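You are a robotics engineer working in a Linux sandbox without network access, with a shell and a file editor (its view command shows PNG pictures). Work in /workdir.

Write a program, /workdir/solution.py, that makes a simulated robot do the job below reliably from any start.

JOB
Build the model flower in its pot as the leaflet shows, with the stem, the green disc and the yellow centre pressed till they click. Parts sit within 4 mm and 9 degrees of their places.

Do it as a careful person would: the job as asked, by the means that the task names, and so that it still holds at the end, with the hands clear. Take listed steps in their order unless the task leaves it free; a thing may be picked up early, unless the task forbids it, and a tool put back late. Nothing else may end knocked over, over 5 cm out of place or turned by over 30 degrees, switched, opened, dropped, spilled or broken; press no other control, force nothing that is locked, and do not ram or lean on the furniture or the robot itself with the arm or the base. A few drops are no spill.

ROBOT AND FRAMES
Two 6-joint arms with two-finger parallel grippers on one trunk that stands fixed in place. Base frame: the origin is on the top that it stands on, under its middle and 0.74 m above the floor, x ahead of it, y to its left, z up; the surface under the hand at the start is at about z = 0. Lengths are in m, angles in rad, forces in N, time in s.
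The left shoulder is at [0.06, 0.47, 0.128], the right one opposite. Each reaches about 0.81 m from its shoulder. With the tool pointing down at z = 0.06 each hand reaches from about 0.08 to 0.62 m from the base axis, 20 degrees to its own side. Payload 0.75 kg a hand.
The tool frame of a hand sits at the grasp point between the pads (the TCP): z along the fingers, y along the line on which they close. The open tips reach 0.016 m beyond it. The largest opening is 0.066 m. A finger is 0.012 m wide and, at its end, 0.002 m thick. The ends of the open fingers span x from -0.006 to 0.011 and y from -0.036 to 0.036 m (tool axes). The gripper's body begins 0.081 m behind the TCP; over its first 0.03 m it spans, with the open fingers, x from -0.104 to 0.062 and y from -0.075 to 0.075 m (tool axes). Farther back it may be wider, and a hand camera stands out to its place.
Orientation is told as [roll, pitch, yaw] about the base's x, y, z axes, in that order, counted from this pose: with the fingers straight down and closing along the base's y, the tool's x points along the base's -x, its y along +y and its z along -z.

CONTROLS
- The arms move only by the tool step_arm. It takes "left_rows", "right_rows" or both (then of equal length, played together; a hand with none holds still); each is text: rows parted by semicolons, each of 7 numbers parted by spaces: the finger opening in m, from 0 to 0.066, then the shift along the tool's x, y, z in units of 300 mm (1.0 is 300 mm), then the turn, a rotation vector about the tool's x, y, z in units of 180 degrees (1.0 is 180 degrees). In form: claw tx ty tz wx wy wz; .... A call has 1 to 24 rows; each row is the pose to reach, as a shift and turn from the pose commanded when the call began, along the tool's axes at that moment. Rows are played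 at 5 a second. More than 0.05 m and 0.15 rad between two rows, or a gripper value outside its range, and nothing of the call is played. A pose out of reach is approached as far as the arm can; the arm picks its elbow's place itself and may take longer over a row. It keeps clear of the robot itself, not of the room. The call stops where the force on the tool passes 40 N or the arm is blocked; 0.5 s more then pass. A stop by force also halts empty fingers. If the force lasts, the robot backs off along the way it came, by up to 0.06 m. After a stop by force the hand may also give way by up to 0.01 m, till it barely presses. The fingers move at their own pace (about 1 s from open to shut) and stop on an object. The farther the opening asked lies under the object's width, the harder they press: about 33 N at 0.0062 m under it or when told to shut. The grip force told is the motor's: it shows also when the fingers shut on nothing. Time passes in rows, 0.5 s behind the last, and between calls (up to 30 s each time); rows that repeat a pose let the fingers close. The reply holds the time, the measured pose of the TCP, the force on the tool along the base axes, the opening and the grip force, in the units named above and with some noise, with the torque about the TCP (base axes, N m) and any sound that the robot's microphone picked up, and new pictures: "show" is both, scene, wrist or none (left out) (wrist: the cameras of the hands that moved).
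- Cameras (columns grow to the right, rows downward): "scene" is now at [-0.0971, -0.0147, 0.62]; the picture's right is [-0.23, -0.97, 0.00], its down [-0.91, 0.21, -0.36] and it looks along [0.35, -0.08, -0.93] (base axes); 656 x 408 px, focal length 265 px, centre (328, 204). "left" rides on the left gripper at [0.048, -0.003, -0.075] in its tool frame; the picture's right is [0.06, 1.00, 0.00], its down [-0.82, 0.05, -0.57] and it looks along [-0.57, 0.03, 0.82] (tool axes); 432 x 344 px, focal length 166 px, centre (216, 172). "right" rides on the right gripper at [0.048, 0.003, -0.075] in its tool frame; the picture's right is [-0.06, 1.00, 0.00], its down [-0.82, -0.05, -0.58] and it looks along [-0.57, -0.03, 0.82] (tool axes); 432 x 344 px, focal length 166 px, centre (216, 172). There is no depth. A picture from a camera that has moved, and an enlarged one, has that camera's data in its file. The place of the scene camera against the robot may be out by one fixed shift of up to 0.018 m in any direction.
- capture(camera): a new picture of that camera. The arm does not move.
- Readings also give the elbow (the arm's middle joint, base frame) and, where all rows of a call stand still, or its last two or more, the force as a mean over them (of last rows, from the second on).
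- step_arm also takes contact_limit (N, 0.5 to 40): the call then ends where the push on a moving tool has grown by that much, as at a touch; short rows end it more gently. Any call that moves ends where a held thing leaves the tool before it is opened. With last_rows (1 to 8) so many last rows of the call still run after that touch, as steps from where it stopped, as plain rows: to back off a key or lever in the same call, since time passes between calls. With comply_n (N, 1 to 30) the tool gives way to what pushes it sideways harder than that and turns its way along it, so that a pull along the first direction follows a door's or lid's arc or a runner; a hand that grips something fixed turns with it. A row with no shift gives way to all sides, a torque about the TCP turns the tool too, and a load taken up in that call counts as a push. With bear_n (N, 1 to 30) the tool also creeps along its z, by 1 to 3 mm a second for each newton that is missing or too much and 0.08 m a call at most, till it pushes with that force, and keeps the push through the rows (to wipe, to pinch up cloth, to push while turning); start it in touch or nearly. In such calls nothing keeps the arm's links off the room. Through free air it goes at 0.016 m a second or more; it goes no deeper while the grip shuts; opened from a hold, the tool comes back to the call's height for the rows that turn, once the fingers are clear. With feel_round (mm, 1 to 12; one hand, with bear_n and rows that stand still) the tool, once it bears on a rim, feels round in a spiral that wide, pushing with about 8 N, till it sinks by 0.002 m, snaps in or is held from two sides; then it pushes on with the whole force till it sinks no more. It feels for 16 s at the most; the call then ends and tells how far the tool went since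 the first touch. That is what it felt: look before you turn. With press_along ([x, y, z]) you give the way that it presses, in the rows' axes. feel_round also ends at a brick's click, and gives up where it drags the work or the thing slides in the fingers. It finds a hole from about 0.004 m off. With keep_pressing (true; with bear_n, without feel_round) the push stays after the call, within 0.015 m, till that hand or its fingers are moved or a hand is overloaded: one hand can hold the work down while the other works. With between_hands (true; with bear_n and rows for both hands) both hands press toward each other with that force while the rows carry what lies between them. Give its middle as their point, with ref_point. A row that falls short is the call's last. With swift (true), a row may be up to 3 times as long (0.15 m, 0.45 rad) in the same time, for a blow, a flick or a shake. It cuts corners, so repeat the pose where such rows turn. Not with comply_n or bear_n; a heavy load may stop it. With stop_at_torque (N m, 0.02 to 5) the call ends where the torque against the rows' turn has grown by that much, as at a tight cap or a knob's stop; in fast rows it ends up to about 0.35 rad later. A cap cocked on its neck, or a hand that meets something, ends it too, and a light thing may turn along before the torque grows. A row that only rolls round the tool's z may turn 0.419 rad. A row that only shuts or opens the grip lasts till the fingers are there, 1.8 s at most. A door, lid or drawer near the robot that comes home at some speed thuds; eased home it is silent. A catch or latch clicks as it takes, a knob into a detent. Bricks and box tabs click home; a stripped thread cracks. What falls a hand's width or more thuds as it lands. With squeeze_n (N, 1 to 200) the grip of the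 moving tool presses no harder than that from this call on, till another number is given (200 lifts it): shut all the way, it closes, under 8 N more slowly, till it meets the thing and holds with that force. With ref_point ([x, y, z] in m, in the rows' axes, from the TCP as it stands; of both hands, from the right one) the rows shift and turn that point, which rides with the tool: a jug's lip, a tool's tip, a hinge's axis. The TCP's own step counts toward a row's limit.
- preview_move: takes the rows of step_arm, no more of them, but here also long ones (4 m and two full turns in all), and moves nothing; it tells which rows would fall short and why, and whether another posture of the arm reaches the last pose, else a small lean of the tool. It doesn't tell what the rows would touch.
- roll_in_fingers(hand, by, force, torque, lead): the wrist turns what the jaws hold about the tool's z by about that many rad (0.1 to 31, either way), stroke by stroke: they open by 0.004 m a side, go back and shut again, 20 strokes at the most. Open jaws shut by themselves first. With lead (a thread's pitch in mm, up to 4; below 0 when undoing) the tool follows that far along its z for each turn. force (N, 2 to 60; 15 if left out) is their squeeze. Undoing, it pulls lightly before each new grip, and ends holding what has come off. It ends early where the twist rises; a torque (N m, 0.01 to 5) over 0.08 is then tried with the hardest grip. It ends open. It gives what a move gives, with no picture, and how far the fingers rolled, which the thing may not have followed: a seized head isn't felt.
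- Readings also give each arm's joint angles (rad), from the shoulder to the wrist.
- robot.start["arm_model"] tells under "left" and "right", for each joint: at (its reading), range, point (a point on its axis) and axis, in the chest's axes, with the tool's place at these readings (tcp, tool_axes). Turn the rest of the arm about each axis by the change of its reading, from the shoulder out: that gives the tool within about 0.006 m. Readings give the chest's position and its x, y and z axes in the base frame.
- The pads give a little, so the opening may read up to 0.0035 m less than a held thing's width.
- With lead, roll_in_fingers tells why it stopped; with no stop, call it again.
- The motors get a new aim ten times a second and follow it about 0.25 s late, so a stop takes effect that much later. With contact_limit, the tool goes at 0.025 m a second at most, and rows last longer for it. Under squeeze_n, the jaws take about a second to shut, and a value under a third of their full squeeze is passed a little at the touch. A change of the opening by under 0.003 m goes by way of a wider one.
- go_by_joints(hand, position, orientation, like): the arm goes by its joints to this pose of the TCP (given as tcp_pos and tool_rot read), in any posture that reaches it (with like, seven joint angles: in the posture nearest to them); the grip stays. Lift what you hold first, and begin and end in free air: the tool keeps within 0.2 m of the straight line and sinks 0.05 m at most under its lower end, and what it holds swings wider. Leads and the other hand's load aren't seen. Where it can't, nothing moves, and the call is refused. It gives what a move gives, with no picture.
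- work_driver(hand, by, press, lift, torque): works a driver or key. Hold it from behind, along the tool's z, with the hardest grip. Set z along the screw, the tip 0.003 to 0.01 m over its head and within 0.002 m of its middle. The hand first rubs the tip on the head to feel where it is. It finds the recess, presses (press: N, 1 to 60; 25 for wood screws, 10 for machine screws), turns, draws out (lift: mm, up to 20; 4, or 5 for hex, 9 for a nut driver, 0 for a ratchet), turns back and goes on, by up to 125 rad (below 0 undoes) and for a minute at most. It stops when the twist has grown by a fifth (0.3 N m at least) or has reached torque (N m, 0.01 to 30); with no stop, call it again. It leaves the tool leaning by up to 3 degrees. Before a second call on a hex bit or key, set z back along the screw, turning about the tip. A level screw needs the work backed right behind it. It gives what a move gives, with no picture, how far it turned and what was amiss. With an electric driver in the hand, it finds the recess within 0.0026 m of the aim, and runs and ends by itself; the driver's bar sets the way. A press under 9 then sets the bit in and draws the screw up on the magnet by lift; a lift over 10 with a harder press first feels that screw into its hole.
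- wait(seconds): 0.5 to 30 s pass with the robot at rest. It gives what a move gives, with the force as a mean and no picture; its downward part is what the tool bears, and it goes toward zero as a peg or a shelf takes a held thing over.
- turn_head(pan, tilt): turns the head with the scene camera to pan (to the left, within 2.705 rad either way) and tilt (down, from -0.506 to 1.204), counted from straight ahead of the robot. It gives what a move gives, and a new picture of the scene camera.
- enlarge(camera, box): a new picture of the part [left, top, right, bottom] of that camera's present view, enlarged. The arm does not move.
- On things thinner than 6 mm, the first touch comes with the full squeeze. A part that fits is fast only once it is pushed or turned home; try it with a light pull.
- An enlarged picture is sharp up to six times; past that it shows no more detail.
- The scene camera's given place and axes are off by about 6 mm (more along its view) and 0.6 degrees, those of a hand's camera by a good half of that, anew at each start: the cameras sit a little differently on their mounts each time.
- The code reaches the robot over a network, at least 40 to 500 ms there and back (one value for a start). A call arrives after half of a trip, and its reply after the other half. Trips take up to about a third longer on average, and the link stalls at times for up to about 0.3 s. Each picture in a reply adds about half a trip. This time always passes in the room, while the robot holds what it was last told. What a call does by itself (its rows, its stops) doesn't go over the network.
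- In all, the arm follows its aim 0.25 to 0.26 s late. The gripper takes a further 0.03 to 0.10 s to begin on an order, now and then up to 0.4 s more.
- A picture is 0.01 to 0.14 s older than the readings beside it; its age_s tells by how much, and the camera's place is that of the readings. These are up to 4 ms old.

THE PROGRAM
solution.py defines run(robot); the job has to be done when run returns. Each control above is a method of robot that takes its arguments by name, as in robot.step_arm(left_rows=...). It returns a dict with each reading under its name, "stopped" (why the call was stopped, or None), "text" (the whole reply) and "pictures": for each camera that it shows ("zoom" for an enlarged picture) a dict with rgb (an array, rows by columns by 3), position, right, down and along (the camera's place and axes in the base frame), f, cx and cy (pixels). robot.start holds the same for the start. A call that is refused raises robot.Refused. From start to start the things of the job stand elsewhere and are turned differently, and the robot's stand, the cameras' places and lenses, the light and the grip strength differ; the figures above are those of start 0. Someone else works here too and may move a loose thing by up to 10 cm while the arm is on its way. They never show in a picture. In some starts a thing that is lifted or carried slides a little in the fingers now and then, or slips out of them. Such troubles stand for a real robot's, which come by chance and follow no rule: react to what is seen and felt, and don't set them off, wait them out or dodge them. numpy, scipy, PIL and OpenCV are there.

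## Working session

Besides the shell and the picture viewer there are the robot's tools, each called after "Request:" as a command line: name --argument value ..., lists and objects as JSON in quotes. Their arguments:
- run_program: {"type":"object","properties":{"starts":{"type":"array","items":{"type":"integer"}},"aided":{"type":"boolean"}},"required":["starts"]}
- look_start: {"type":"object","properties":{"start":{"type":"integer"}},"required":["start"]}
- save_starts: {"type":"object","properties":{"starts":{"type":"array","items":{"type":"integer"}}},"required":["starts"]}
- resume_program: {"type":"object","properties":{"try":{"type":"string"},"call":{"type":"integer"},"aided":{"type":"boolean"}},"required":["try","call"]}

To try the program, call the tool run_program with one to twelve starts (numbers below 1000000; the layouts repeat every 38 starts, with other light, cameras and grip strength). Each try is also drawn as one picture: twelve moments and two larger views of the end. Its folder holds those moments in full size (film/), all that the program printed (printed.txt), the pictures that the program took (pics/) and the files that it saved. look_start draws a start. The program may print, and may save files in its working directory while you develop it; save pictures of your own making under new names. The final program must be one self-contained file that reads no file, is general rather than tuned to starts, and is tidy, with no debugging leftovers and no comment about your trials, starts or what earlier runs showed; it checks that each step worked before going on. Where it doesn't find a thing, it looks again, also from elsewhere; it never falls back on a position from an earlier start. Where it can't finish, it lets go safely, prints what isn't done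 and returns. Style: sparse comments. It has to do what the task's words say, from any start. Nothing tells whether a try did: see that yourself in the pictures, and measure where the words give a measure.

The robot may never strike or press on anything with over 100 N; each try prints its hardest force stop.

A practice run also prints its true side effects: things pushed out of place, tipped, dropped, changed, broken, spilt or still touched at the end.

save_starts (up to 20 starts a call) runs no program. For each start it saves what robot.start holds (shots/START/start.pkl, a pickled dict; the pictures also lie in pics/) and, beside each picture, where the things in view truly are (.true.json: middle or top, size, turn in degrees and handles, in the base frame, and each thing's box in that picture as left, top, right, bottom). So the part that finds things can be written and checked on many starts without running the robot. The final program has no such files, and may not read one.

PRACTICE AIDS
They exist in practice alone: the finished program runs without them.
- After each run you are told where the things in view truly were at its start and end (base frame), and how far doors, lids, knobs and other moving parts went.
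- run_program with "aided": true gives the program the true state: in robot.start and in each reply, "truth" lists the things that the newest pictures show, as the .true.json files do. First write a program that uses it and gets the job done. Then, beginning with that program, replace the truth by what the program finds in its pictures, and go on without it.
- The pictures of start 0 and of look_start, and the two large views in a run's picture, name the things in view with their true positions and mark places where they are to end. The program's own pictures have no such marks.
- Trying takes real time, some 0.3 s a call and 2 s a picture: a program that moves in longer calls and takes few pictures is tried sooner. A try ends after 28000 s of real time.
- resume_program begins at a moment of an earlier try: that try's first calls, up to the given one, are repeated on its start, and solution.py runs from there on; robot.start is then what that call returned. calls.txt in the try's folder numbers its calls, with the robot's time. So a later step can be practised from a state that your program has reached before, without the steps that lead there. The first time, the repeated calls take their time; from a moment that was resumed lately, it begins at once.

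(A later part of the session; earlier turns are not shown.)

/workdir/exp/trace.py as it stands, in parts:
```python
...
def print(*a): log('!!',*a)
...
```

Request:
run_program --starts '[5012,5013,5014,5015,5016,5017,5018,5019,5020,5021,5022,5023]'

```text
start 5012: the program ran to its end; ended at 1167 s after 831 calls; force stops 0; side effects: none; picture: runs/046_start5012/film.png
truly, at the start (base frame, m): weighted flower pot middle [0.314, -0.051, 0.033], turned 88.0 degrees; model petal middle [0.156, 0.196, 0.003], turned 22.0 degrees; model petal middle [0.313, 0.2, 0.009], turned -21.0 degrees; model petal middle [0.266, 0.271, 0.009], turned 10.0 degrees; model petal middle [0.449, 0.011, 0.003], turned -103.0 degrees; model petal middle [0.329, -0.501, 0.003], turned 33.0 degrees; model petal middle [0.457, -0.327, 0.009], turned -34.0 degrees; model petal middle [0.312, -0.152, 0.003], turned -5.0 degrees; model petal middle [0.225, -0.44, 0.008], turned 98.0 degrees; model leaf middle [0.407, 0.327, 0.008], turned 89.0 degrees; model leaf middle [0.098, -0.176, 0.005], turned -97.0 degrees; model stem middle [0.39, 0.115, 0.075], turned -90.0 degrees; slotted blossom disc middle [0.291, -0.246, 0.025], turned 2.0 degrees; yellow flower centre middle [0.425, 0.209, 0.017], turned -133.0 degrees; stem parts board middle [0.33, 0.175, 0.012], turned -90.0 degrees; blossom parts board middle [0.33, -0.295, 0.012], turned -90.0 degrees
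truly, at the end (base frame, m): weighted flower pot middle [0.314, -0.051, 0.033], turned 88.0 degrees; model petal middle [0.348, -0.09, 0.2], turned -48.0 degrees; model petal middle [0.311, -0.102, 0.2], turned -93.0 degrees; model petal middle [0.262, -0.048, 0.2], turned 177.0 degrees; model petal middle [0.276, -0.086, 0.2], turned -138.0 degrees; model petal middle [0.317, 0.001, 0.2], turned 87.0 degrees; model petal middle [0.352, -0.016, 0.2], turned 42.0 degrees; model petal middle [0.279, -0.012, 0.2], turned 132.0 degrees; model petal middle [0.365, -0.054, 0.2], turned -3.0 degrees; model leaf middle [0.316, 0.012, 0.091], turned 88.0 degrees; model leaf middle [0.311, -0.113, 0.091], turned -92.0 degrees; model stem middle [0.314, -0.051, 0.117], turned -92.0 degrees; slotted blossom disc middle [0.314, -0.051, 0.19], turned -3.0 degrees; yellow flower centre middle [0.314, -0.051, 0.211], turned -45.0 degrees; blossom parts board middle [0.33, -0.295, 0.012], turned -90.0 degrees; stem parts board middle [0.33, 0.175, 0.012], turned -90.0 degrees
The flower is built.

start 5013: the program ran to its end; ended at 1319 s after 850 calls; force stops 0; side effects: none; picture: runs/046_start5013/film.png
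truly, at the start (base frame, m): weighted flower pot middle [0.245, -0.019, 0.033], turned -136.0 degrees; model petal middle [0.305, 0.35, 0.006], turned 96.0 degrees; model petal middle [0.237, 0.196, 0.009], turned -82.0 degrees; model petal middle [0.417, 0.323, 0.007], turned 91.0 degrees; model petal middle [0.356, 0.215, 0.009], turned -150.0 degrees; model petal middle [0.237, -0.442, 0.003], turned -53.0 degrees; model petal middle [0.055, -0.148, 0.003], turned 99.0 degrees; model petal middle [0.125, -0.309, 0.008], turned -136.0 degrees; model petal middle [0.344, -0.371, 0.005], turned 170.0 degrees; model leaf middle [0.214, 0.301, 0.011], turned 59.0 degrees; model leaf middle [0.406, -0.257, 0.01], turned 115.0 degrees; model stem middle [0.344, 0.156, 0.075], turned -83.0 degrees; slotted blossom disc middle [0.298, -0.226, 0.025], turned -134.0 degrees; yellow flower centre middle [0.375, 0.028, 0.011], turned -108.0 degrees; stem parts board middle [0.277, 0.207, 0.012], turned -83.0 degrees; model flower leaflet middle [0.545, -0.048, 0.133], turned -93.0 degrees
truly, at the end (base frame, m): weighted flower pot middle [0.245, -0.02, 0.033], turned -137.0 degrees; model petal middle [0.279, -0.058, 0.2], turned -47.0 degrees; model petal middle [0.243, -0.071, 0.2], turned -92.0 degrees; model petal middle [0.193, -0.017, 0.2], turned 178.0 degrees; model petal middle [0.21, 0.018, 0.2], turned 133.0 degrees; model petal middle [0.207, -0.055, 0.2], turned -137.0 degrees; model petal middle [0.247, 0.032, 0.2], turned 88.0 degrees; model petal middle [0.283, 0.015, 0.2], turned 43.0 degrees; model petal middle [0.296, -0.022, 0.2], turned -2.0 degrees; model leaf middle [0.291, 0.023, 0.091], turned 43.0 degrees; model leaf middle [0.199, -0.063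, 0.091], turned -136.0 degrees; model stem middle [0.245, -0.02, 0.117], turned 42.0 degrees; slotted blossom disc middle [0.245, -0.02, 0.19], turned -137.0 degrees; yellow flower centre middle [0.245, -0.02, 0.211], turned -153.0 degrees; blossom parts board middle [0.275, -0.244, 0.012], turned -91.0 degrees; stem parts board middle [0.277, 0.208, 0.012], turned -83.0 degrees
The flower is built.

start 5014: the program ran to its end; ended at 1481 s after 901 calls; force stops 0; side effects: none; picture: runs/046_start5014/film.png
truly, at the start (base frame, m): weighted flower pot middle [0.299, 0.02, 0.033], turned 53.0 degrees; model petal middle [0.114, 0.125, 0.003], turned -23.0 degrees; model petal middle [0.346, 0.128, 0.003], turned 17.0 degrees; model petal middle [0.219, 0.434, 0.003], turned 39.0 degrees; model petal middle [0.262, 0.121, 0.003], turned -178.0 degrees; model petal middle [0.161, -0.105, 0.006], turned -149.0 degrees; model petal middle [0.215, -0.387, 0.003], turned -75.0 degrees; model petal middle [0.217, -0.221, 0.012], turned 95.0 degrees; model petal middle [0.403, -0.383, 0.003], turned 70.0 degrees; model leaf middle [0.299, 0.256, 0.02], turned 147.0 degrees; model leaf middle [0.333, -0.239, 0.015], turned 75.0 degrees; model stem middle [0.39, 0.215, 0.075], turned -90.0 degrees; slotted blossom disc middle [0.391, -0.124, 0.025], turned -155.0 degrees; yellow flower centre middle [0.136, 0.31, 0.011], turned 140.0 degrees; stem parts board middle [0.33, 0.275, 0.012], turned -90.0 degrees; blossom parts board middle [0.303, -0.186, 0.012], turned -89.0 degrees
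truly, at the end (base frame, m): weighted flower pot middle [0.299, 0.02, 0.033], turned 54.0 degrees; model petal middle [0.341, -0.01, 0.2], turned -36.0 degrees; model petal middle [0.248, 0.013, 0.2], turned -171.0 degrees; model petal middle [0.257, 0.051, 0.2], turned 144.0 degrees; model petal middle [0.35, 0.028, 0.2], turned 9.0 degrees; model petal middle [0.269, -0.022, 0.2], turned -126.0 degrees; model petal middle [0.329, 0.062, 0.2], turned 54.0 degrees; model petal middle [0.306, -0.031, 0.2], turned -81.0 degrees; model petal middle [0.291, 0.071, 0.2], turned 99.0 degrees; model leaf middle [0.262, -0.03, 0.091], turned -126.0 degrees; model leaf middle [0.336, 0.07, 0.091], turned 54.0 degrees; model stem middle [0.299, 0.02, 0.117], turned 54.0 degrees; slotted blossom disc middle [0.299, 0.02, 0.19], turned -126.0 degrees; yellow flower centre middle [0.299, 0.02, 0.211], turned -24.0 degrees; stem parts board middle [0.33, 0.275, 0.012], turned -90.0 degrees; blossom parts board middle [0.303, -0.186, 0.012], turned -89.0 degrees
Setback: the left arm stopped in row 7 (left hand): the held thing left the tool; the commanded pose is now the measured one.
Setback: the left hand missed the petal.
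Setback: the left arm stopped in row 8 (left hand): the held thing left the tool; the commanded pose is now the measured one.
The flower is built.

start 5015: the program ran to its end; ended at 979 s after 745 calls; force stops 0; side effects: none; picture: runs/046_start5015/film.png
truly, at the start (base frame, m): weighted flower pot middle [0.23, 0.008, 0.033], turned -80.0 degrees; model petal middle [0.027, 0.161, 0.003], turned -42.0 degrees; model petal middle [0.385, 0.084, 0.003], turned 4.0 degrees; model petal middle [0.352, 0.394, 0.003], turned -81.0 degrees; model petal middle [0.246, 0.223, 0.009], turned 144.0 degrees; model petal middle [0.326, 0.007, 0.003], turned -104.0 degrees; model petal middle [0.366, -0.415, 0.003], turned 11.0 degrees; model petal middle [0.077, -0.164, 0.003], turned 107.0 degrees; model petal middle [0.25, -0.432, 0.003], turned -5.0 degrees; model leaf middle [0.414, 0.235, 0.009], turned 76.0 degrees; model leaf middle [0.231, -0.065, 0.014], turned 8.0 degrees; model stem middle [0.34, 0.165, 0.075], turned -90.0 degrees; slotted blossom disc middle [0.319, -0.331, 0.025], turned -65.0 degrees; yellow flower centre middle [0.203, 0.397, 0.011], turned 174.0 degrees; stem parts board middle [0.28, 0.225, 0.012], turned -90.0 degrees; model flower leaflet middle [0.541, 0.0, 0.133], turned -89.0 degrees
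truly, at the end (base frame, m): weighted flower pot middle [0.23, 0.008, 0.033], turned -80.0 degrees; model petal middle [0.272, -0.022, 0.2], turned -35.0 degrees; model petal middle [0.179, -0.001, 0.2], turned -170.0 degrees; model petal middle [0.238, -0.043, 0.2], turned -80.0 degrees; model petal middle [0.201, -0.035, 0.2], turned -125.0 degrees; model petal middle [0.28, 0.017, 0.2], turned 10.0 degrees; model petal middle [0.221, 0.058, 0.2], turned 100.0 degrees; model petal middle [0.188, 0.037, 0.2], turned 145.0 degrees; model petal middle [0.26, 0.05, 0.2], turned 55.0 degrees; model leaf middle [0.241, -0.054, 0.091], turned -80.0 degrees; model leaf middle [0.219, 0.069, 0.091], turned 100.0 degrees; model stem middle [0.23, 0.008, 0.117], turned -82.0 degrees; slotted blossom disc middle [0.23, 0.008, 0.19], turned 10.0 degrees; yellow flower centre middle [0.23, 0.008, 0.211], turned -86.0 degrees; blossom parts board middle [0.293, -0.238, 0.012], turned -90.0 degrees; stem parts board middle [0.28, 0.225, 0.012], turned -90.0 degrees
The flower is built.

start 5016: the program ran to its end; ended at 1131 s after 770 calls; force stops 0; side effects: none; picture: runs/046_start5016/film.png
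truly, at the start (base frame, m): weighted flower pot middle [0.384, 0.051, 0.033], turned 91.0 degrees; model petal middle [0.114, 0.305, 0.003], turned 97.0 degrees; model petal middle [0.292, 0.205, 0.009], turned 88.0 degrees; model petal middle [0.402, 0.281, 0.009], turned 5.0 degrees; model petal middle [0.226, 0.09, 0.003], turned 177.0 degrees; model petal middle [0.292, -0.217, 0.009], turned -20.0 degrees; model petal middle [0.103, -0.164, 0.003], turned -94.0 degrees; model petal middle [0.428, -0.327, 0.006], turned -93.0 degrees; model petal middle [0.292, -0.056, 0.003], turned 160.0 degrees; model leaf middle [0.113, 0.081, 0.005], turned -37.0 degrees; model leaf middle [0.402, -0.414, 0.005], turned -8.0 degrees; model stem middle [0.39, 0.215, 0.075], turned -90.0 degrees; slotted blossom disc middle [0.444, -0.14, 0.025], turned -56.0 degrees; yellow flower centre middle [0.187, 0.281, 0.013], turned 93.0 degrees; stem parts board middle [0.33, 0.275, 0.012], turned -90.0 degrees; blossom parts board middle [0.33, -0.195, 0.012], turned -90.0 degrees
truly, at the end (base frame, m): weighted flower pot middle [0.384, 0.052, 0.033], turned 91.0 degrees; model petal middle [0.436, 0.052, 0.2], turned 1.0 degrees; model petal middle [0.383, 0.103, 0.2], turned 91.0 degrees; model petal middle [0.385, 0.0, 0.2], turned -89.0 degrees; model petal middle [0.333, 0.052, 0.2], turned -179.0 degrees; model petal middle [0.348, 0.015, 0.2], turned -134.0 degrees; model petal middle [0.421, 0.016, 0.2], turned -44.0 degrees; model petal middle [0.42, 0.088, 0.2], turned 46.0 degrees; model petal middle [0.347, 0.087, 0.2], turned 136.0 degrees; model leaf middle [0.383, 0.114, 0.091], turned 91.0 degrees; model leaf middle [0.385, -0.011, 0.091], turned -89.0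 degrees; model stem middle [0.384, 0.052, 0.117], turned -89.0 degrees; slotted blossom disc middle [0.384, 0.052, 0.19], turned -89.0 degrees; yellow flower centre middle [0.384, 0.052, 0.211], turned -146.0 degrees; stem parts board middle [0.33, 0.275, 0.012], turned -90.0 degrees; blossom parts board middle [0.33, -0.195, 0.012], turned -90.0 degrees
The flower is built.

start 5017: the program ran to its end; ended at 1142 s after 830 calls; force stops 0; side effects: none; picture: runs/046_start5017/film.png
truly, at the start (base frame, m): weighted flower pot middle [0.318, -0.042, 0.033], turned -85.0 degrees; model petal middle [0.309, 0.17, 0.009], turned 99.0 degrees; model petal middle [0.284, 0.069, 0.007], turned 60.0 degrees; model petal middle [0.304, 0.339, 0.003], turned -171.0 degrees; model petal middle [0.406, -0.086, 0.003], turned 82.0 degrees; model petal middle [0.333, -0.355, 0.021], turned 13.0 degrees; model petal middle [0.211, -0.422, 0.006], turned -118.0 degrees; model petal middle [0.216, -0.307, 0.016], turned -17.0 degrees; model petal middle [0.282, -0.459, 0.003], turned -83.0 degrees; model leaf middle [0.242, 0.184, 0.011], turned -55.0 degrees; model leaf middle [0.481, -0.367, 0.008], turned -28.0 degrees; model stem middle [0.391, 0.098, 0.075], turned -93.0 degrees; slotted blossom disc middle [0.415, -0.252, 0.025], turned 178.0 degrees; yellow flower centre middle [0.172, 0.335, 0.011], turned 46.0 degrees; blossom parts board middle [0.318, -0.287, 0.012], turned -87.0 degrees; stem parts board middle [0.334, 0.162, 0.012], turned -93.0 degrees
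truly, at the end (base frame, m): weighted flower pot middle [0.317, -0.042, 0.033], turned -86.0 degrees; model petal middle [0.278, -0.009, 0.2], turned 139.0 degrees; model petal middle [0.266, -0.046, 0.2], turned -176.0 degrees; model petal middle [0.321, -0.094, 0.2], turned -86.0 degrees; model petal middle [0.357, -0.076, 0.2], turned -41.0 degrees; model petal middle [0.314, 0.009, 0.2], turned 94.0 degrees; model petal middle [0.369, -0.038, 0.2], turned 4.0 degrees; model petal middle [0.284, -0.082, 0.2], turned -131.0 degrees; model petal middle [0.351, -0.003, 0.2], turned 49.0 degrees; model leaf middle [0.313, 0.02, 0.091], turned 94.0 degrees; model leaf middle [0.322, -0.105, 0.091], turned -86.0 degrees; model stem middle [0.317, -0.042, 0.117], turned -84.0 degrees; slotted blossom disc middle [0.317, -0.042, 0.19], turned -176.0 degrees; yellow flower centre middle [0.317, -0.042, 0.211], turned -160.0 degrees; blossom parts board middle [0.318, -0.287, 0.012], turned -87.0 degrees
The flower is built.

start 5018: the program ran to its end; ended at 1122 s after 709 calls; force stops 0; side effects: none; picture: runs/046_start5018/film.png
truly, at the start (base frame, m): weighted flower pot middle [0.342, -0.041, 0.033], turned 8.0 degrees; model petal middle [0.335, 0.131, 0.009], turned 97.0 degrees; model petal middle [0.294, 0.357, 0.003], turned 41.0 degrees; model petal middle [0.102, 0.19, 0.003], turned -56.0 degrees; model petal middle [0.114, 0.034, 0.003], turned -14.0 degrees; model petal middle [0.289, -0.326, 0.009], turned 96.0 degrees; model petal middle [0.461, -0.447, 0.003], turned -39.0 degrees; model petal middle [0.434, -0.228, 0.009], turned 81.0 degrees; model petal middle [0.233, -0.064, 0.003], turned 5.0 degrees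; model leaf middle [0.349, 0.286, 0.009], turned 5.0 degrees; model leaf middle [0.392, -0.312, 0.011], turned -166.0 degrees; model stem middle [0.39, 0.115, 0.075], turned -90.0 degrees; slotted blossom disc middle [0.093, -0.154, 0.019], turned -134.0 degrees; yellow flower centre middle [0.528, 0.2, 0.011], turned 51.0 degrees; stem parts board middle [0.33, 0.175, 0.012], turned -90.0 degrees; blossom parts board middle [0.33, -0.295, 0.012], turned -90.0 degrees
truly, at the end (base frame, m): weighted flower pot middle [0.342, -0.04, 0.033], turned 8.0 degrees; model petal middle [0.301, -0.009, 0.2], turned 143.0 degrees; model petal middle [0.383, -0.071, 0.2], turned -37.0 degrees; model petal middle [0.349, -0.091, 0.2], turned -82.0 degrees; model petal middle [0.311, -0.081, 0.2], turned -127.0 degrees; model petal middle [0.291, -0.048, 0.2], turned -172.0 degrees; model petal middle [0.335, 0.011, 0.2], turned 98.0 degrees; model petal middle [0.373, 0.001, 0.2], turned 53.0 degrees; model petal middle [0.393, -0.033, 0.2], turned 8.0 degrees; model leaf middle [0.28, -0.049, 0.091], turned -172.0 degrees; model leaf middle [0.404, -0.032, 0.091], turned 8.0 degrees; model stem middle [0.342, -0.04, 0.117], turned -83.0 degrees; slotted blossom disc middle [0.342, -0.04, 0.19], turned -172.0 degrees; yellow flower centre middle [0.342, -0.04, 0.211], turned 117.0 degrees; blossom parts board middle [0.33, -0.295, 0.012], turned -90.0 degrees; stem parts board middle [0.33, 0.175, 0.012], turned -90.0 degrees
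The flower is built.

start 5019: the program ran to its end; ended at 1202 s after 847 calls; force stops 0; side effects: none; picture: runs/046_start5019/film.png
truly, at the start (base frame, m): weighted flower pot middle [0.312, -0.021, 0.033], turned -173.0 degrees; model petal middle [0.356, 0.226, 0.016], turned 78.0 degrees; model petal middle [0.45, 0.316, 0.003], turned 168.0 degrees; model petal middle [0.3, 0.087, 0.011], turned -59.0 degrees; model petal middle [0.178, 0.152, 0.003], turned 117.0 degrees; model petal middle [0.257, -0.116, 0.003], turned -161.0 degrees; model petal middle [0.081, -0.211, 0.003], turned 57.0 degrees; model petal middle [0.38, -0.235, 0.01], turned -103.0 degrees; model petal middle [0.474, -0.364, 0.006], turned 44.0 degrees; model leaf middle [0.273, 0.311, 0.008], turned -108.0 degrees; model leaf middle [0.389, -0.332, 0.011], turned -29.0 degrees; model stem middle [0.39, 0.115, 0.075], turned -90.0 degrees; slotted blossom disc middle [0.434, -0.063, 0.019], turned -126.0 degrees; yellow flower centre middle [0.433, 0.219, 0.017], turned 94.0 degrees; stem parts board middle [0.33, 0.175, 0.012], turned -90.0 degrees; blossom parts board middle [0.33, -0.295, 0.012], turned -90.0 degrees
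truly, at the end (base frame, m): weighted flower pot middle [0.312, -0.021, 0.033], turned -173.0 degrees; model petal middle [0.261, -0.027, 0.2], turned -174.0 degrees; model petal middle [0.352, -0.053, 0.2], turned -38.0 degrees; model petal middle [0.317, -0.072, 0.2], turned -83.0 degrees; model petal middle [0.272, 0.012, 0.2], turned 142.0 degrees; model petal middle [0.28, -0.061, 0.2], turned -129.0 degrees; model petal middle [0.306, 0.031, 0.2], turned 97.0 degrees; model petal middle [0.344, 0.02, 0.2], turned 52.0 degrees; model petal middle [0.363, -0.015, 0.2], turned 7.0 degrees; model leaf middle [0.374, -0.013, 0.091], turned 7.0 degrees; model leaf middle [0.25, -0.028, 0.091], turned -173.0 degrees; model stem middle [0.312, -0.021, 0.117], turned -83.0 degrees; slotted blossom disc middle [0.312, -0.021, 0.19], turned -84.0 degrees; yellow flower centre middle [0.312, -0.021, 0.211], turned 39.0 degrees; blossom parts board middle [0.33, -0.295, 0.012], turned -90.0 degrees
Setback: the left hand missed the petal.
Setback: the petal is not where it was.
The flower is built.

start 5020: the program ran to its end; ended at 1015 s after 774 calls; force stops 0; side effects: none; picture: runs/046_start5020/film.png
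truly, at the start (base frame, m): weighted flower pot middle [0.208, 0.019, 0.033], turned -91.0 degrees; model petal middle [-0.055, 0.197, 0.003], turned 38.0 degrees; model petal middle [0.207, 0.366, 0.003], turned -148.0 degrees; model petal middle [0.118, 0.212, 0.019], turned -68.0 degrees; model petal middle [0.299, 0.128, 0.008], turned 67.0 degrees; model petal middle [0.149, -0.085, 0.003], turned -12.0 degrees; model petal middle [0.087, -0.046, 0.003], turned 93.0 degrees; model petal middle [0.013, -0.33, 0.003], turned -82.0 degrees; model petal middle [0.14, -0.228, 0.009], turned 77.0 degrees; model leaf middle [0.324, 0.25, 0.008], turned -14.0 degrees; model leaf middle [0.299, -0.111, 0.005], turned 1.0 degrees; model stem middle [0.24, 0.165, 0.075], turned -90.0 degrees; slotted blossom disc middle [0.217, -0.223, 0.025], turned -164.0 degrees; yellow flower centre middle [0.094, 0.063, 0.011], turned -83.0 degrees; model flower leaflet middle [0.449, -0.031, 0.133], turned -87.0 degrees; stem parts board middle [0.18, 0.225, 0.012], turned -90.0 degrees
truly, at the end (base frame, m): weighted flower pot middle [0.208, 0.019, 0.033], turned -91.0 degrees; model petal middle [0.171, -0.017, 0.2], turned -136.0 degrees; model petal middle [0.26, 0.018, 0.2], turned -1.0 degrees; model petal middle [0.244, -0.018, 0.2], turned -46.0 degrees; model petal middle [0.156, 0.02, 0.2], turned 179.0 degrees; model petal middle [0.207, -0.033, 0.2], turned -91.0 degrees; model petal middle [0.209, 0.071, 0.2], turned 89.0 degrees; model petal middle [0.172, 0.056, 0.2], turned 134.0 degrees; model petal middle [0.245, 0.055, 0.2], turned 44.0 degrees; model leaf middle [0.209, 0.082, 0.091], turned 89.0 degrees; model leaf middle [0.207, -0.044, 0.091],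 turned -91.0 degrees; model stem middle [0.208, 0.019, 0.117], turned 90.0 degrees; slotted blossom disc middle [0.208, 0.019, 0.19], turned 179.0 degrees; yellow flower centre middle [0.208, 0.019, 0.211], turned -162.0 degrees; blossom parts board middle [0.18, -0.245, 0.012], turned -90.0 degrees; stem parts board middle [0.18, 0.225, 0.012], turned -90.0 degrees
truly, parts that move: door lever turns from 0 (shut) to 40 (open) degrees: -0 at the start, -0 to -0 on the way, -0 at the end
The flower is built.

start 5021: the program ran to its end; ended at 1195 s after 868 calls; force stops 0; side effects: none; picture: runs/046_start5021/film.png
truly, at the start (base frame, m): weighted flower pot middle [0.31, 0.04, 0.033], turned -93.0 degrees; model petal middle [0.226, 0.34, 0.014], turned 156.0 degrees; model petal middle [0.156, 0.19, 0.003], turned -28.0 degrees; model petal middle [0.334, 0.244, 0.009], turned -79.0 degrees; model petal middle [0.358, 0.143, 0.006], turned -78.0 degrees; model petal middle [0.317, -0.331, 0.003], turned -31.0 degrees; model petal middle [0.54, -0.307, 0.003], turned 101.0 degrees; model petal middle [0.213, -0.125, 0.013], turned -163.0 degrees; model petal middle [0.241, -0.047, 0.003], turned -170.0 degrees; model leaf middle [0.507, 0.23, 0.014], turned 58.0 degrees; model leaf middle [0.447, -0.009, 0.005], turned 91.0 degrees; model stem middle [0.385, 0.21, 0.075], turned -85.0 degrees; slotted blossom disc middle [0.427, -0.129, 0.025], turned 38.0 degrees; yellow flower centre middle [0.249, 0.458, 0.011], turned 142.0 degrees; blossom parts board middle [0.33, -0.195, 0.012], turned -90.0 degrees; stem parts board middle [0.32, 0.264, 0.012], turned -85.0 degrees
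truly, at the end (base frame, m): weighted flower pot middle [0.31, 0.04, 0.033], turned -93.0 degrees; model petal middle [0.271, 0.006, 0.2], turned -139.0 degrees; model petal middle [0.307, -0.011, 0.2], turned -94.0 degrees; model petal middle [0.343, 0.001, 0.2], turned -49.0 degrees; model petal middle [0.361, 0.037, 0.2], turned -4.0 degrees; model petal middle [0.312, 0.092, 0.2], turned 86.0 degrees; model petal middle [0.349, 0.074, 0.2], turned 41.0 degrees; model petal middle [0.258, 0.044, 0.2], turned 176.0 degrees; model petal middle [0.275, 0.079, 0.2], turned 131.0 degrees; model leaf middle [0.305, -0.022, 0.091], turned -93.0 degrees; model leaf middle [0.314, 0.103, 0.091], turned 87.0 degrees; model stem middle [0.31, 0.04, 0.117], turned 89.0 degrees; slotted blossom disc middle [0.31, 0.04, 0.19], turned 86.0 degrees; yellow flower centre middle [0.31, 0.04, 0.211], turned -73.0 degrees; stem parts board middle [0.32, 0.264, 0.012], turned -85.0 degrees; blossom parts board middle [0.33, -0.196, 0.012], turned -90.0 degrees
Setback: the petal sticks.
The flower is built.

start 5022: the program ran to its end; ended at 1451 s after 824 calls; force stops 0; side effects: none; picture: runs/046_start5022/film.png
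truly, at the start (base frame, m): weighted flower pot middle [0.252, 0.006, 0.033], turned -94.0 degrees; model petal middle [0.146, 0.143, 0.006], turned -124.0 degrees; model petal middle [0.101, 0.253, 0.011], turned 22.0 degrees; model petal middle [0.198, 0.231, 0.009], turned -63.0 degrees; model petal middle [0.263, 0.436, 0.003], turned -33.0 degrees; model petal middle [0.359, -0.232, 0.007], turned -81.0 degrees; model petal middle [0.313, -0.368, 0.003], turned -75.0 degrees; model petal middle [0.139, 0.003, 0.003], turned -34.0 degrees; model petal middle [0.089, -0.347, 0.003], turned 103.0 degrees; model leaf middle [0.315, 0.096, 0.005], turned -147.0 degrees; model leaf middle [0.058, -0.157, 0.008], turned 29.0 degrees; model stem middle [0.29, 0.215, 0.075], turned -90.0 degrees; slotted blossom disc middle [0.321, -0.115, 0.025], turned 105.0 degrees; yellow flower centre middle [0.3, 0.3, 0.017], turned -54.0 degrees; model flower leaflet middle [0.501, 0.067, 0.133], turned -90.0 degrees; blossom parts board middle [0.204, -0.19, 0.012], turned -92.0 degrees
truly, at the end (base frame, m): weighted flower pot middle [0.253, 0.006, 0.033], turned -95.0 degrees; model petal middle [0.214, -0.027, 0.2], turned -140.0 degrees; model petal middle [0.305, 0.002, 0.2], turned -5.0 degrees; model petal middle [0.286, -0.033, 0.2], turned -50.0 degrees; model petal middle [0.249, -0.045, 0.2], turned -95.0 degrees; model petal middle [0.202, 0.01, 0.2], turned 175.0 degrees; model petal middle [0.258, 0.058, 0.2], turned 85.0 degrees; model petal middle [0.292, 0.04, 0.2], turned 40.0 degrees; model petal middle [0.22, 0.046, 0.2], turned 130.0 degrees; model leaf middle [0.259, 0.069, 0.091], turned 85.0 degrees; model leaf middle [0.248, -0.056, 0.091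], turned -95.0 degrees; model stem middle [0.253, 0.006, 0.117], turned 84.0 degrees; slotted blossom disc middle [0.253, 0.006, 0.19], turned 85.0 degrees; yellow flower centre middle [0.253, 0.006, 0.211], turned -88.0 degrees; stem parts board middle [0.23, 0.274, 0.012], turned -90.0 degrees; blossom parts board middle [0.203, -0.19, 0.012], turned -92.0 degrees
truly, parts that move: door lever turns from 0 (shut) to 40 (open) degrees: -0 at the start, -0 to -0 on the way, -0 at the end
The flower is built.

start 5023: the program ran to its end; ended at 1054 s after 824 calls; force stops 0; side effects: none; picture: runs/046_start5023/film.png
truly, at the start (base frame, m): weighted flower pot middle [0.288, -0.042, 0.033], turned -107.0 degrees; model petal middle [0.361, 0.26, 0.009], turned -25.0 degrees; model petal middle [0.226, 0.263, 0.009], turned -4.0 degrees; model petal middle [0.282, 0.139, 0.009], turned 12.0 degrees; model petal middle [0.201, 0.069, 0.009], turned 7.0 degrees; model petal middle [0.411, -0.116, 0.003], turned 155.0 degrees; model petal middle [0.129, -0.19, 0.003], turned 34.0 degrees; model petal middle [0.362, -0.287, 0.009], turned 45.0 degrees; model petal middle [0.295, -0.378, 0.009], turned -39.0 degrees; model leaf middle [0.337, 0.368, 0.005], turned -177.0 degrees; model leaf middle [0.446, -0.505, 0.005], turned -69.0 degrees; model stem middle [0.35, 0.106, 0.075], turned -90.0 degrees; slotted blossom disc middle [0.422, -0.195, 0.025], turned -99.0 degrees; yellow flower centre middle [0.405, 0.174, 0.017], turned 64.0 degrees; stem parts board middle [0.29, 0.167, 0.012], turned -90.0 degrees; blossom parts board middle [0.33, -0.295, 0.012], turned -90.0 degrees
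truly, at the end (base frame, m): weighted flower pot middle [0.288, -0.042, 0.033], turned -108.0 degrees; model petal middle [0.272, -0.091, 0.2], turned -108.0 degrees; model petal middle [0.312, -0.088, 0.2], turned -63.0 degrees; model petal middle [0.265, 0.004, 0.2], turned 117.0 degrees; model petal middle [0.337, -0.058, 0.2], turned -18.0 degrees; model petal middle [0.242, -0.066, 0.2], turned -153.0 degrees; model petal middle [0.304, 0.007, 0.2], turned 72.0 degrees; model petal middle [0.334, -0.019, 0.2], turned 27.0 degrees; model petal middle [0.239, -0.026, 0.2], turned 162.0 degrees; model leaf middle [0.269, -0.102, 0.091], turned -108.0 degrees; model leaf middle [0.307, 0.018, 0.091], turned 72.0 degrees; model stem middle [0.288, -0.042, 0.117], turned -107.0 degrees; slotted blossom disc middle [0.288, -0.042, 0.19], turned -108.0 degrees; yellow flower centre middle [0.288, -0.042, 0.211], turned -14.0 degrees; blossom parts board middle [0.33, -0.295, 0.012], turned -90.0 degrees
The flower is built.
```

View /workdir/runs/046_start5014/film.png

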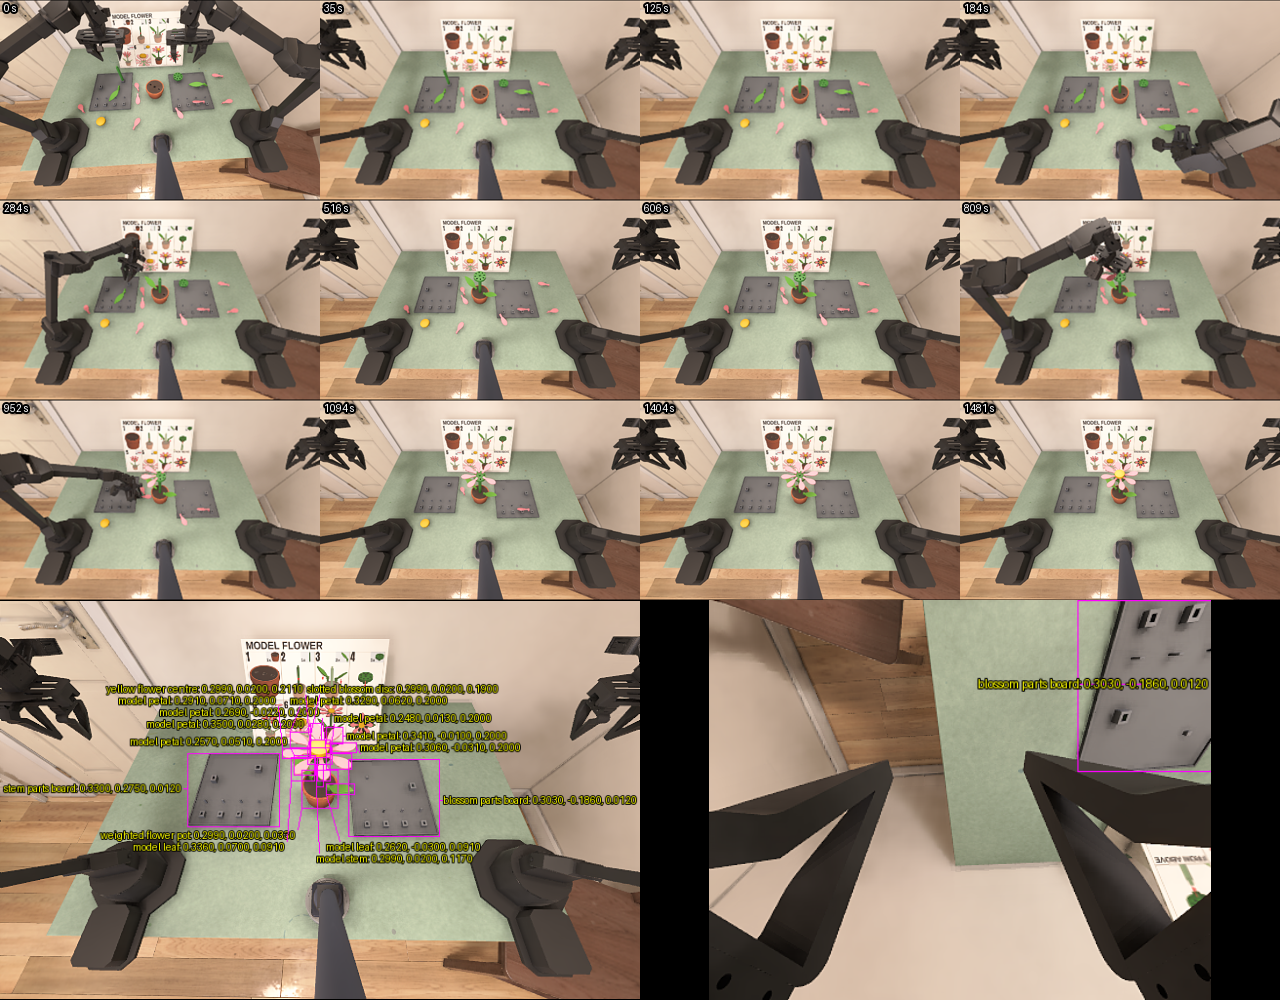

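View /workdir/runs/046_start5015/film.png

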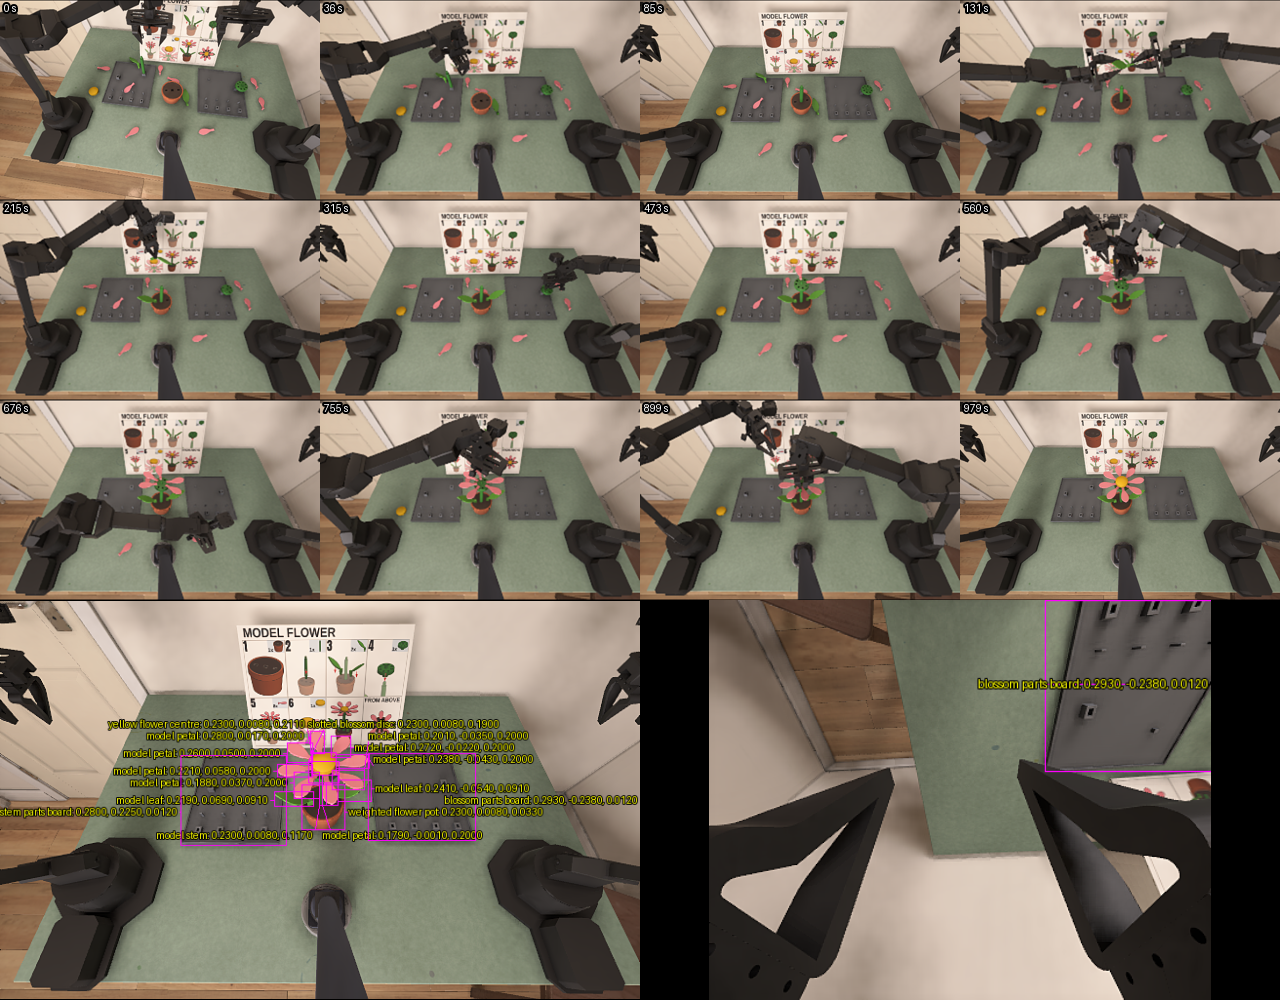

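```bash
cd /workdir && md5sum solution.py runs/046_start5023/solution.py runs/045_start5000/solution.py && grep -l "no click" runs/04[56]_*/printed.txt; cat runs/04[56]_*/printed.txt | sort | uniq -c | cut -c1-170; ls shots | tr '\n' ' '; for s in 37 75; do grep -h -A8 '"blossom parts board"' shots/$s/pics/*.true.json 2>/dev/null | tr -d ' \n' | cut -c1-400; echo; done
```

```text
13b6ed6b55229d4ebafc73ab3117893b  solution.py
13b6ed6b55229d4ebafc73ab3117893b  runs/046_start5023/solution.py
13b6ed6b55229d4ebafc73ab3117893b  runs/045_start5000/solution.py
      1 Setback: the disc is not where it was.
      1 Setback: the left arm stopped in row 7 (left hand): the held thing left the tool; the commanded pose is now the measured one.
      1 Setback: the left arm stopped in row 8 (left hand): the held thing left the tool; the commanded pose is now the measured one.
      2 Setback: the left hand missed the petal.
      4 Setback: the petal is not where it was.
      1 Setback: the petal sticks.
      1 Setback: the right arm stopped in row 9 (right hand): the held thing left the tool; the commanded pose is now the measured one.
      3 Setback: the right hand missed the leaf.
     24 The flower is built.
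0 1 10 1010 11 12 13 14 15 16 17 18 19 2 20 2001 2002 2003 2004 2005 2006 2007 2008 2009 2010 2011 2012 2013 2014 2015 2016 2017 2018 2019 2020 2021 2022 2023 2024 2025 2026 2027 2028 2029 2030 2031 2032 2033 2034 2035 2036 2037 2038 2039 2040 2041 2042 2043 2044 2045 2046 2047 2048 2049 2050 2051 2052 2053 2054 2055 2056 2057 2058 2059 2060 2061 2062 2063 2064 2065 2066 2067 2068 2069 2070 2071 2072 2073 2074 2075 2076 2077 2078 2079 2080 2081 2082 2083 2084 2085 2086 2087 2088 2089 2090 2091 2092 2093 2094 2095 2096 2097 2098 2099 21 22 23 24 25 26 27 28 29 3 30 31 32 33 34 35 36 37 4 5 6 7 8 9 
```

```bash
cd /workdir && python3 - <<'E'
import glob, json
for s in (37, 2013, 2051, 2089):
    assert s % 38 == 5015 % 38
    for f in glob.glob(f'shots/{s}/**/*.true.json', recursive=True):
        t = open(f).read()
        i = t.find('blossom parts board')
        if i >= 0: print(s, f.split('/')[-1], ' '.join(t[i:i+200].split()))
E
ls runs/046_start5015/film; python3 - <<'E'
import cv2, numpy as np
a=cv2.imread('/workdir/runs/046_start5015/film/01_36s.png',0); b=cv2.imread('/workdir/runs/046_start5015/film/11_979s.png',0)
h,w=a.shape; k=w/320
x0,y0,x1,y1=[int(v*k) for v in (184,103,240,126)]
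m=int(8*k)
r=cv2.matchTemplate(b[y0-m:y1+m,x0-m:x1+m],a[y0:y1,x0:x1],cv2.TM_CCOEFF_NORMED)
_,v,_,l=cv2.minMaxLoc(r); print(a.shape,'board shift px',l[0]-m,l[1]-m,'match',round(v,2))
E
```

```text
2013 000_scene.true.json blossom parts board", "centre": [0.293, -0.238, 0.012], "size": [0.23, 0.26, 0.024], "yaw": -90.0, "tilt": 0, "foot_top_z": [0.0, 0.024], "box": [366, 108, 491, 214]}, {"name": "stem parts board", "ce
2013 000_right.true.json blossom parts board", "centre": [0.293, -0.238, 0.012], "size": [0.23, 0.26, 0.024], "yaw": -90.0, "tilt": 0, "foot_top_z": [0.0, 0.024], "box": [86, 0, 248, 151]}, {"name": "stem parts board", "centr
2013 000_left.true.json blossom parts board", "centre": [0.293, -0.238, 0.012], "size": [0.23, 0.26, 0.024], "yaw": -90.0, "tilt": 0, "foot_top_z": [0.0, 0.024], "box": [0, 0, 106, 142]}, {"name": "stem parts board", "centre
2051 000_scene.true.json blossom parts board", "centre": [0.293, -0.238, 0.012], "size": [0.23, 0.26, 0.024], "yaw": -90.0, "tilt": 0, "foot_top_z": [0.0, 0.024], "box": [395, 115, 493, 216]}, {"name": "model flower leaflet",
2051 000_right.true.json blossom parts board", "centre": [0.293, -0.238, 0.012], "size": [0.23, 0.26, 0.024], "yaw": -90.0, "tilt": 0, "foot_top_z": [0.0, 0.024], "box": [79, 0, 247, 156]}, {"name": "model flower leaflet", "c
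2051 000_left.true.json blossom parts board", "centre": [0.293, -0.238, 0.012], "size": [0.23, 0.26, 0.024], "yaw": -90.0, "tilt": 0, "foot_top_z": [0.0, 0.024], "box": [0, 0, 87, 122]}, {"name": "model flower leaflet", "cen
2089 000_scene.true.json blossom parts board", "centre": [0.293, -0.238, 0.012], "size": [0.23, 0.26, 0.024], "yaw": -90.0, "tilt": 0, "foot_top_z": [0.0, 0.024], "box": [380, 151, 478, 240]}, {"name": "model flower leaflet",
2089 000_right.true.json blossom parts board", "centre": [0.293, -0.238, 0.012], "size": [0.23, 0.26, 0.024], "yaw": -90.0, "tilt": 0, "foot_top_z": [0.0, 0.024], "box": [78, 0, 250, 156]}, {"name": "model flower leaflet", "c
2089 000_left.true.json blossom parts board", "centre": [0.293, -0.238, 0.012], "size": [0.23, 0.26, 0.024], "yaw": -90.0, "tilt": 0, "foot_top_z": [0.0, 0.024], "box": [0, 0, 90, 121]}, {"name": "model flower leaflet", "cen
00_0s.png
01_36s.png
02_85s.png
03_131s.png
04_215s.png
05_315s.png
06_473s.png
07_560s.png
08_676s.png
09_755s.png
10_899s.png
11_979s.png
(400, 640) board shift px 0 0 match 0.91
```

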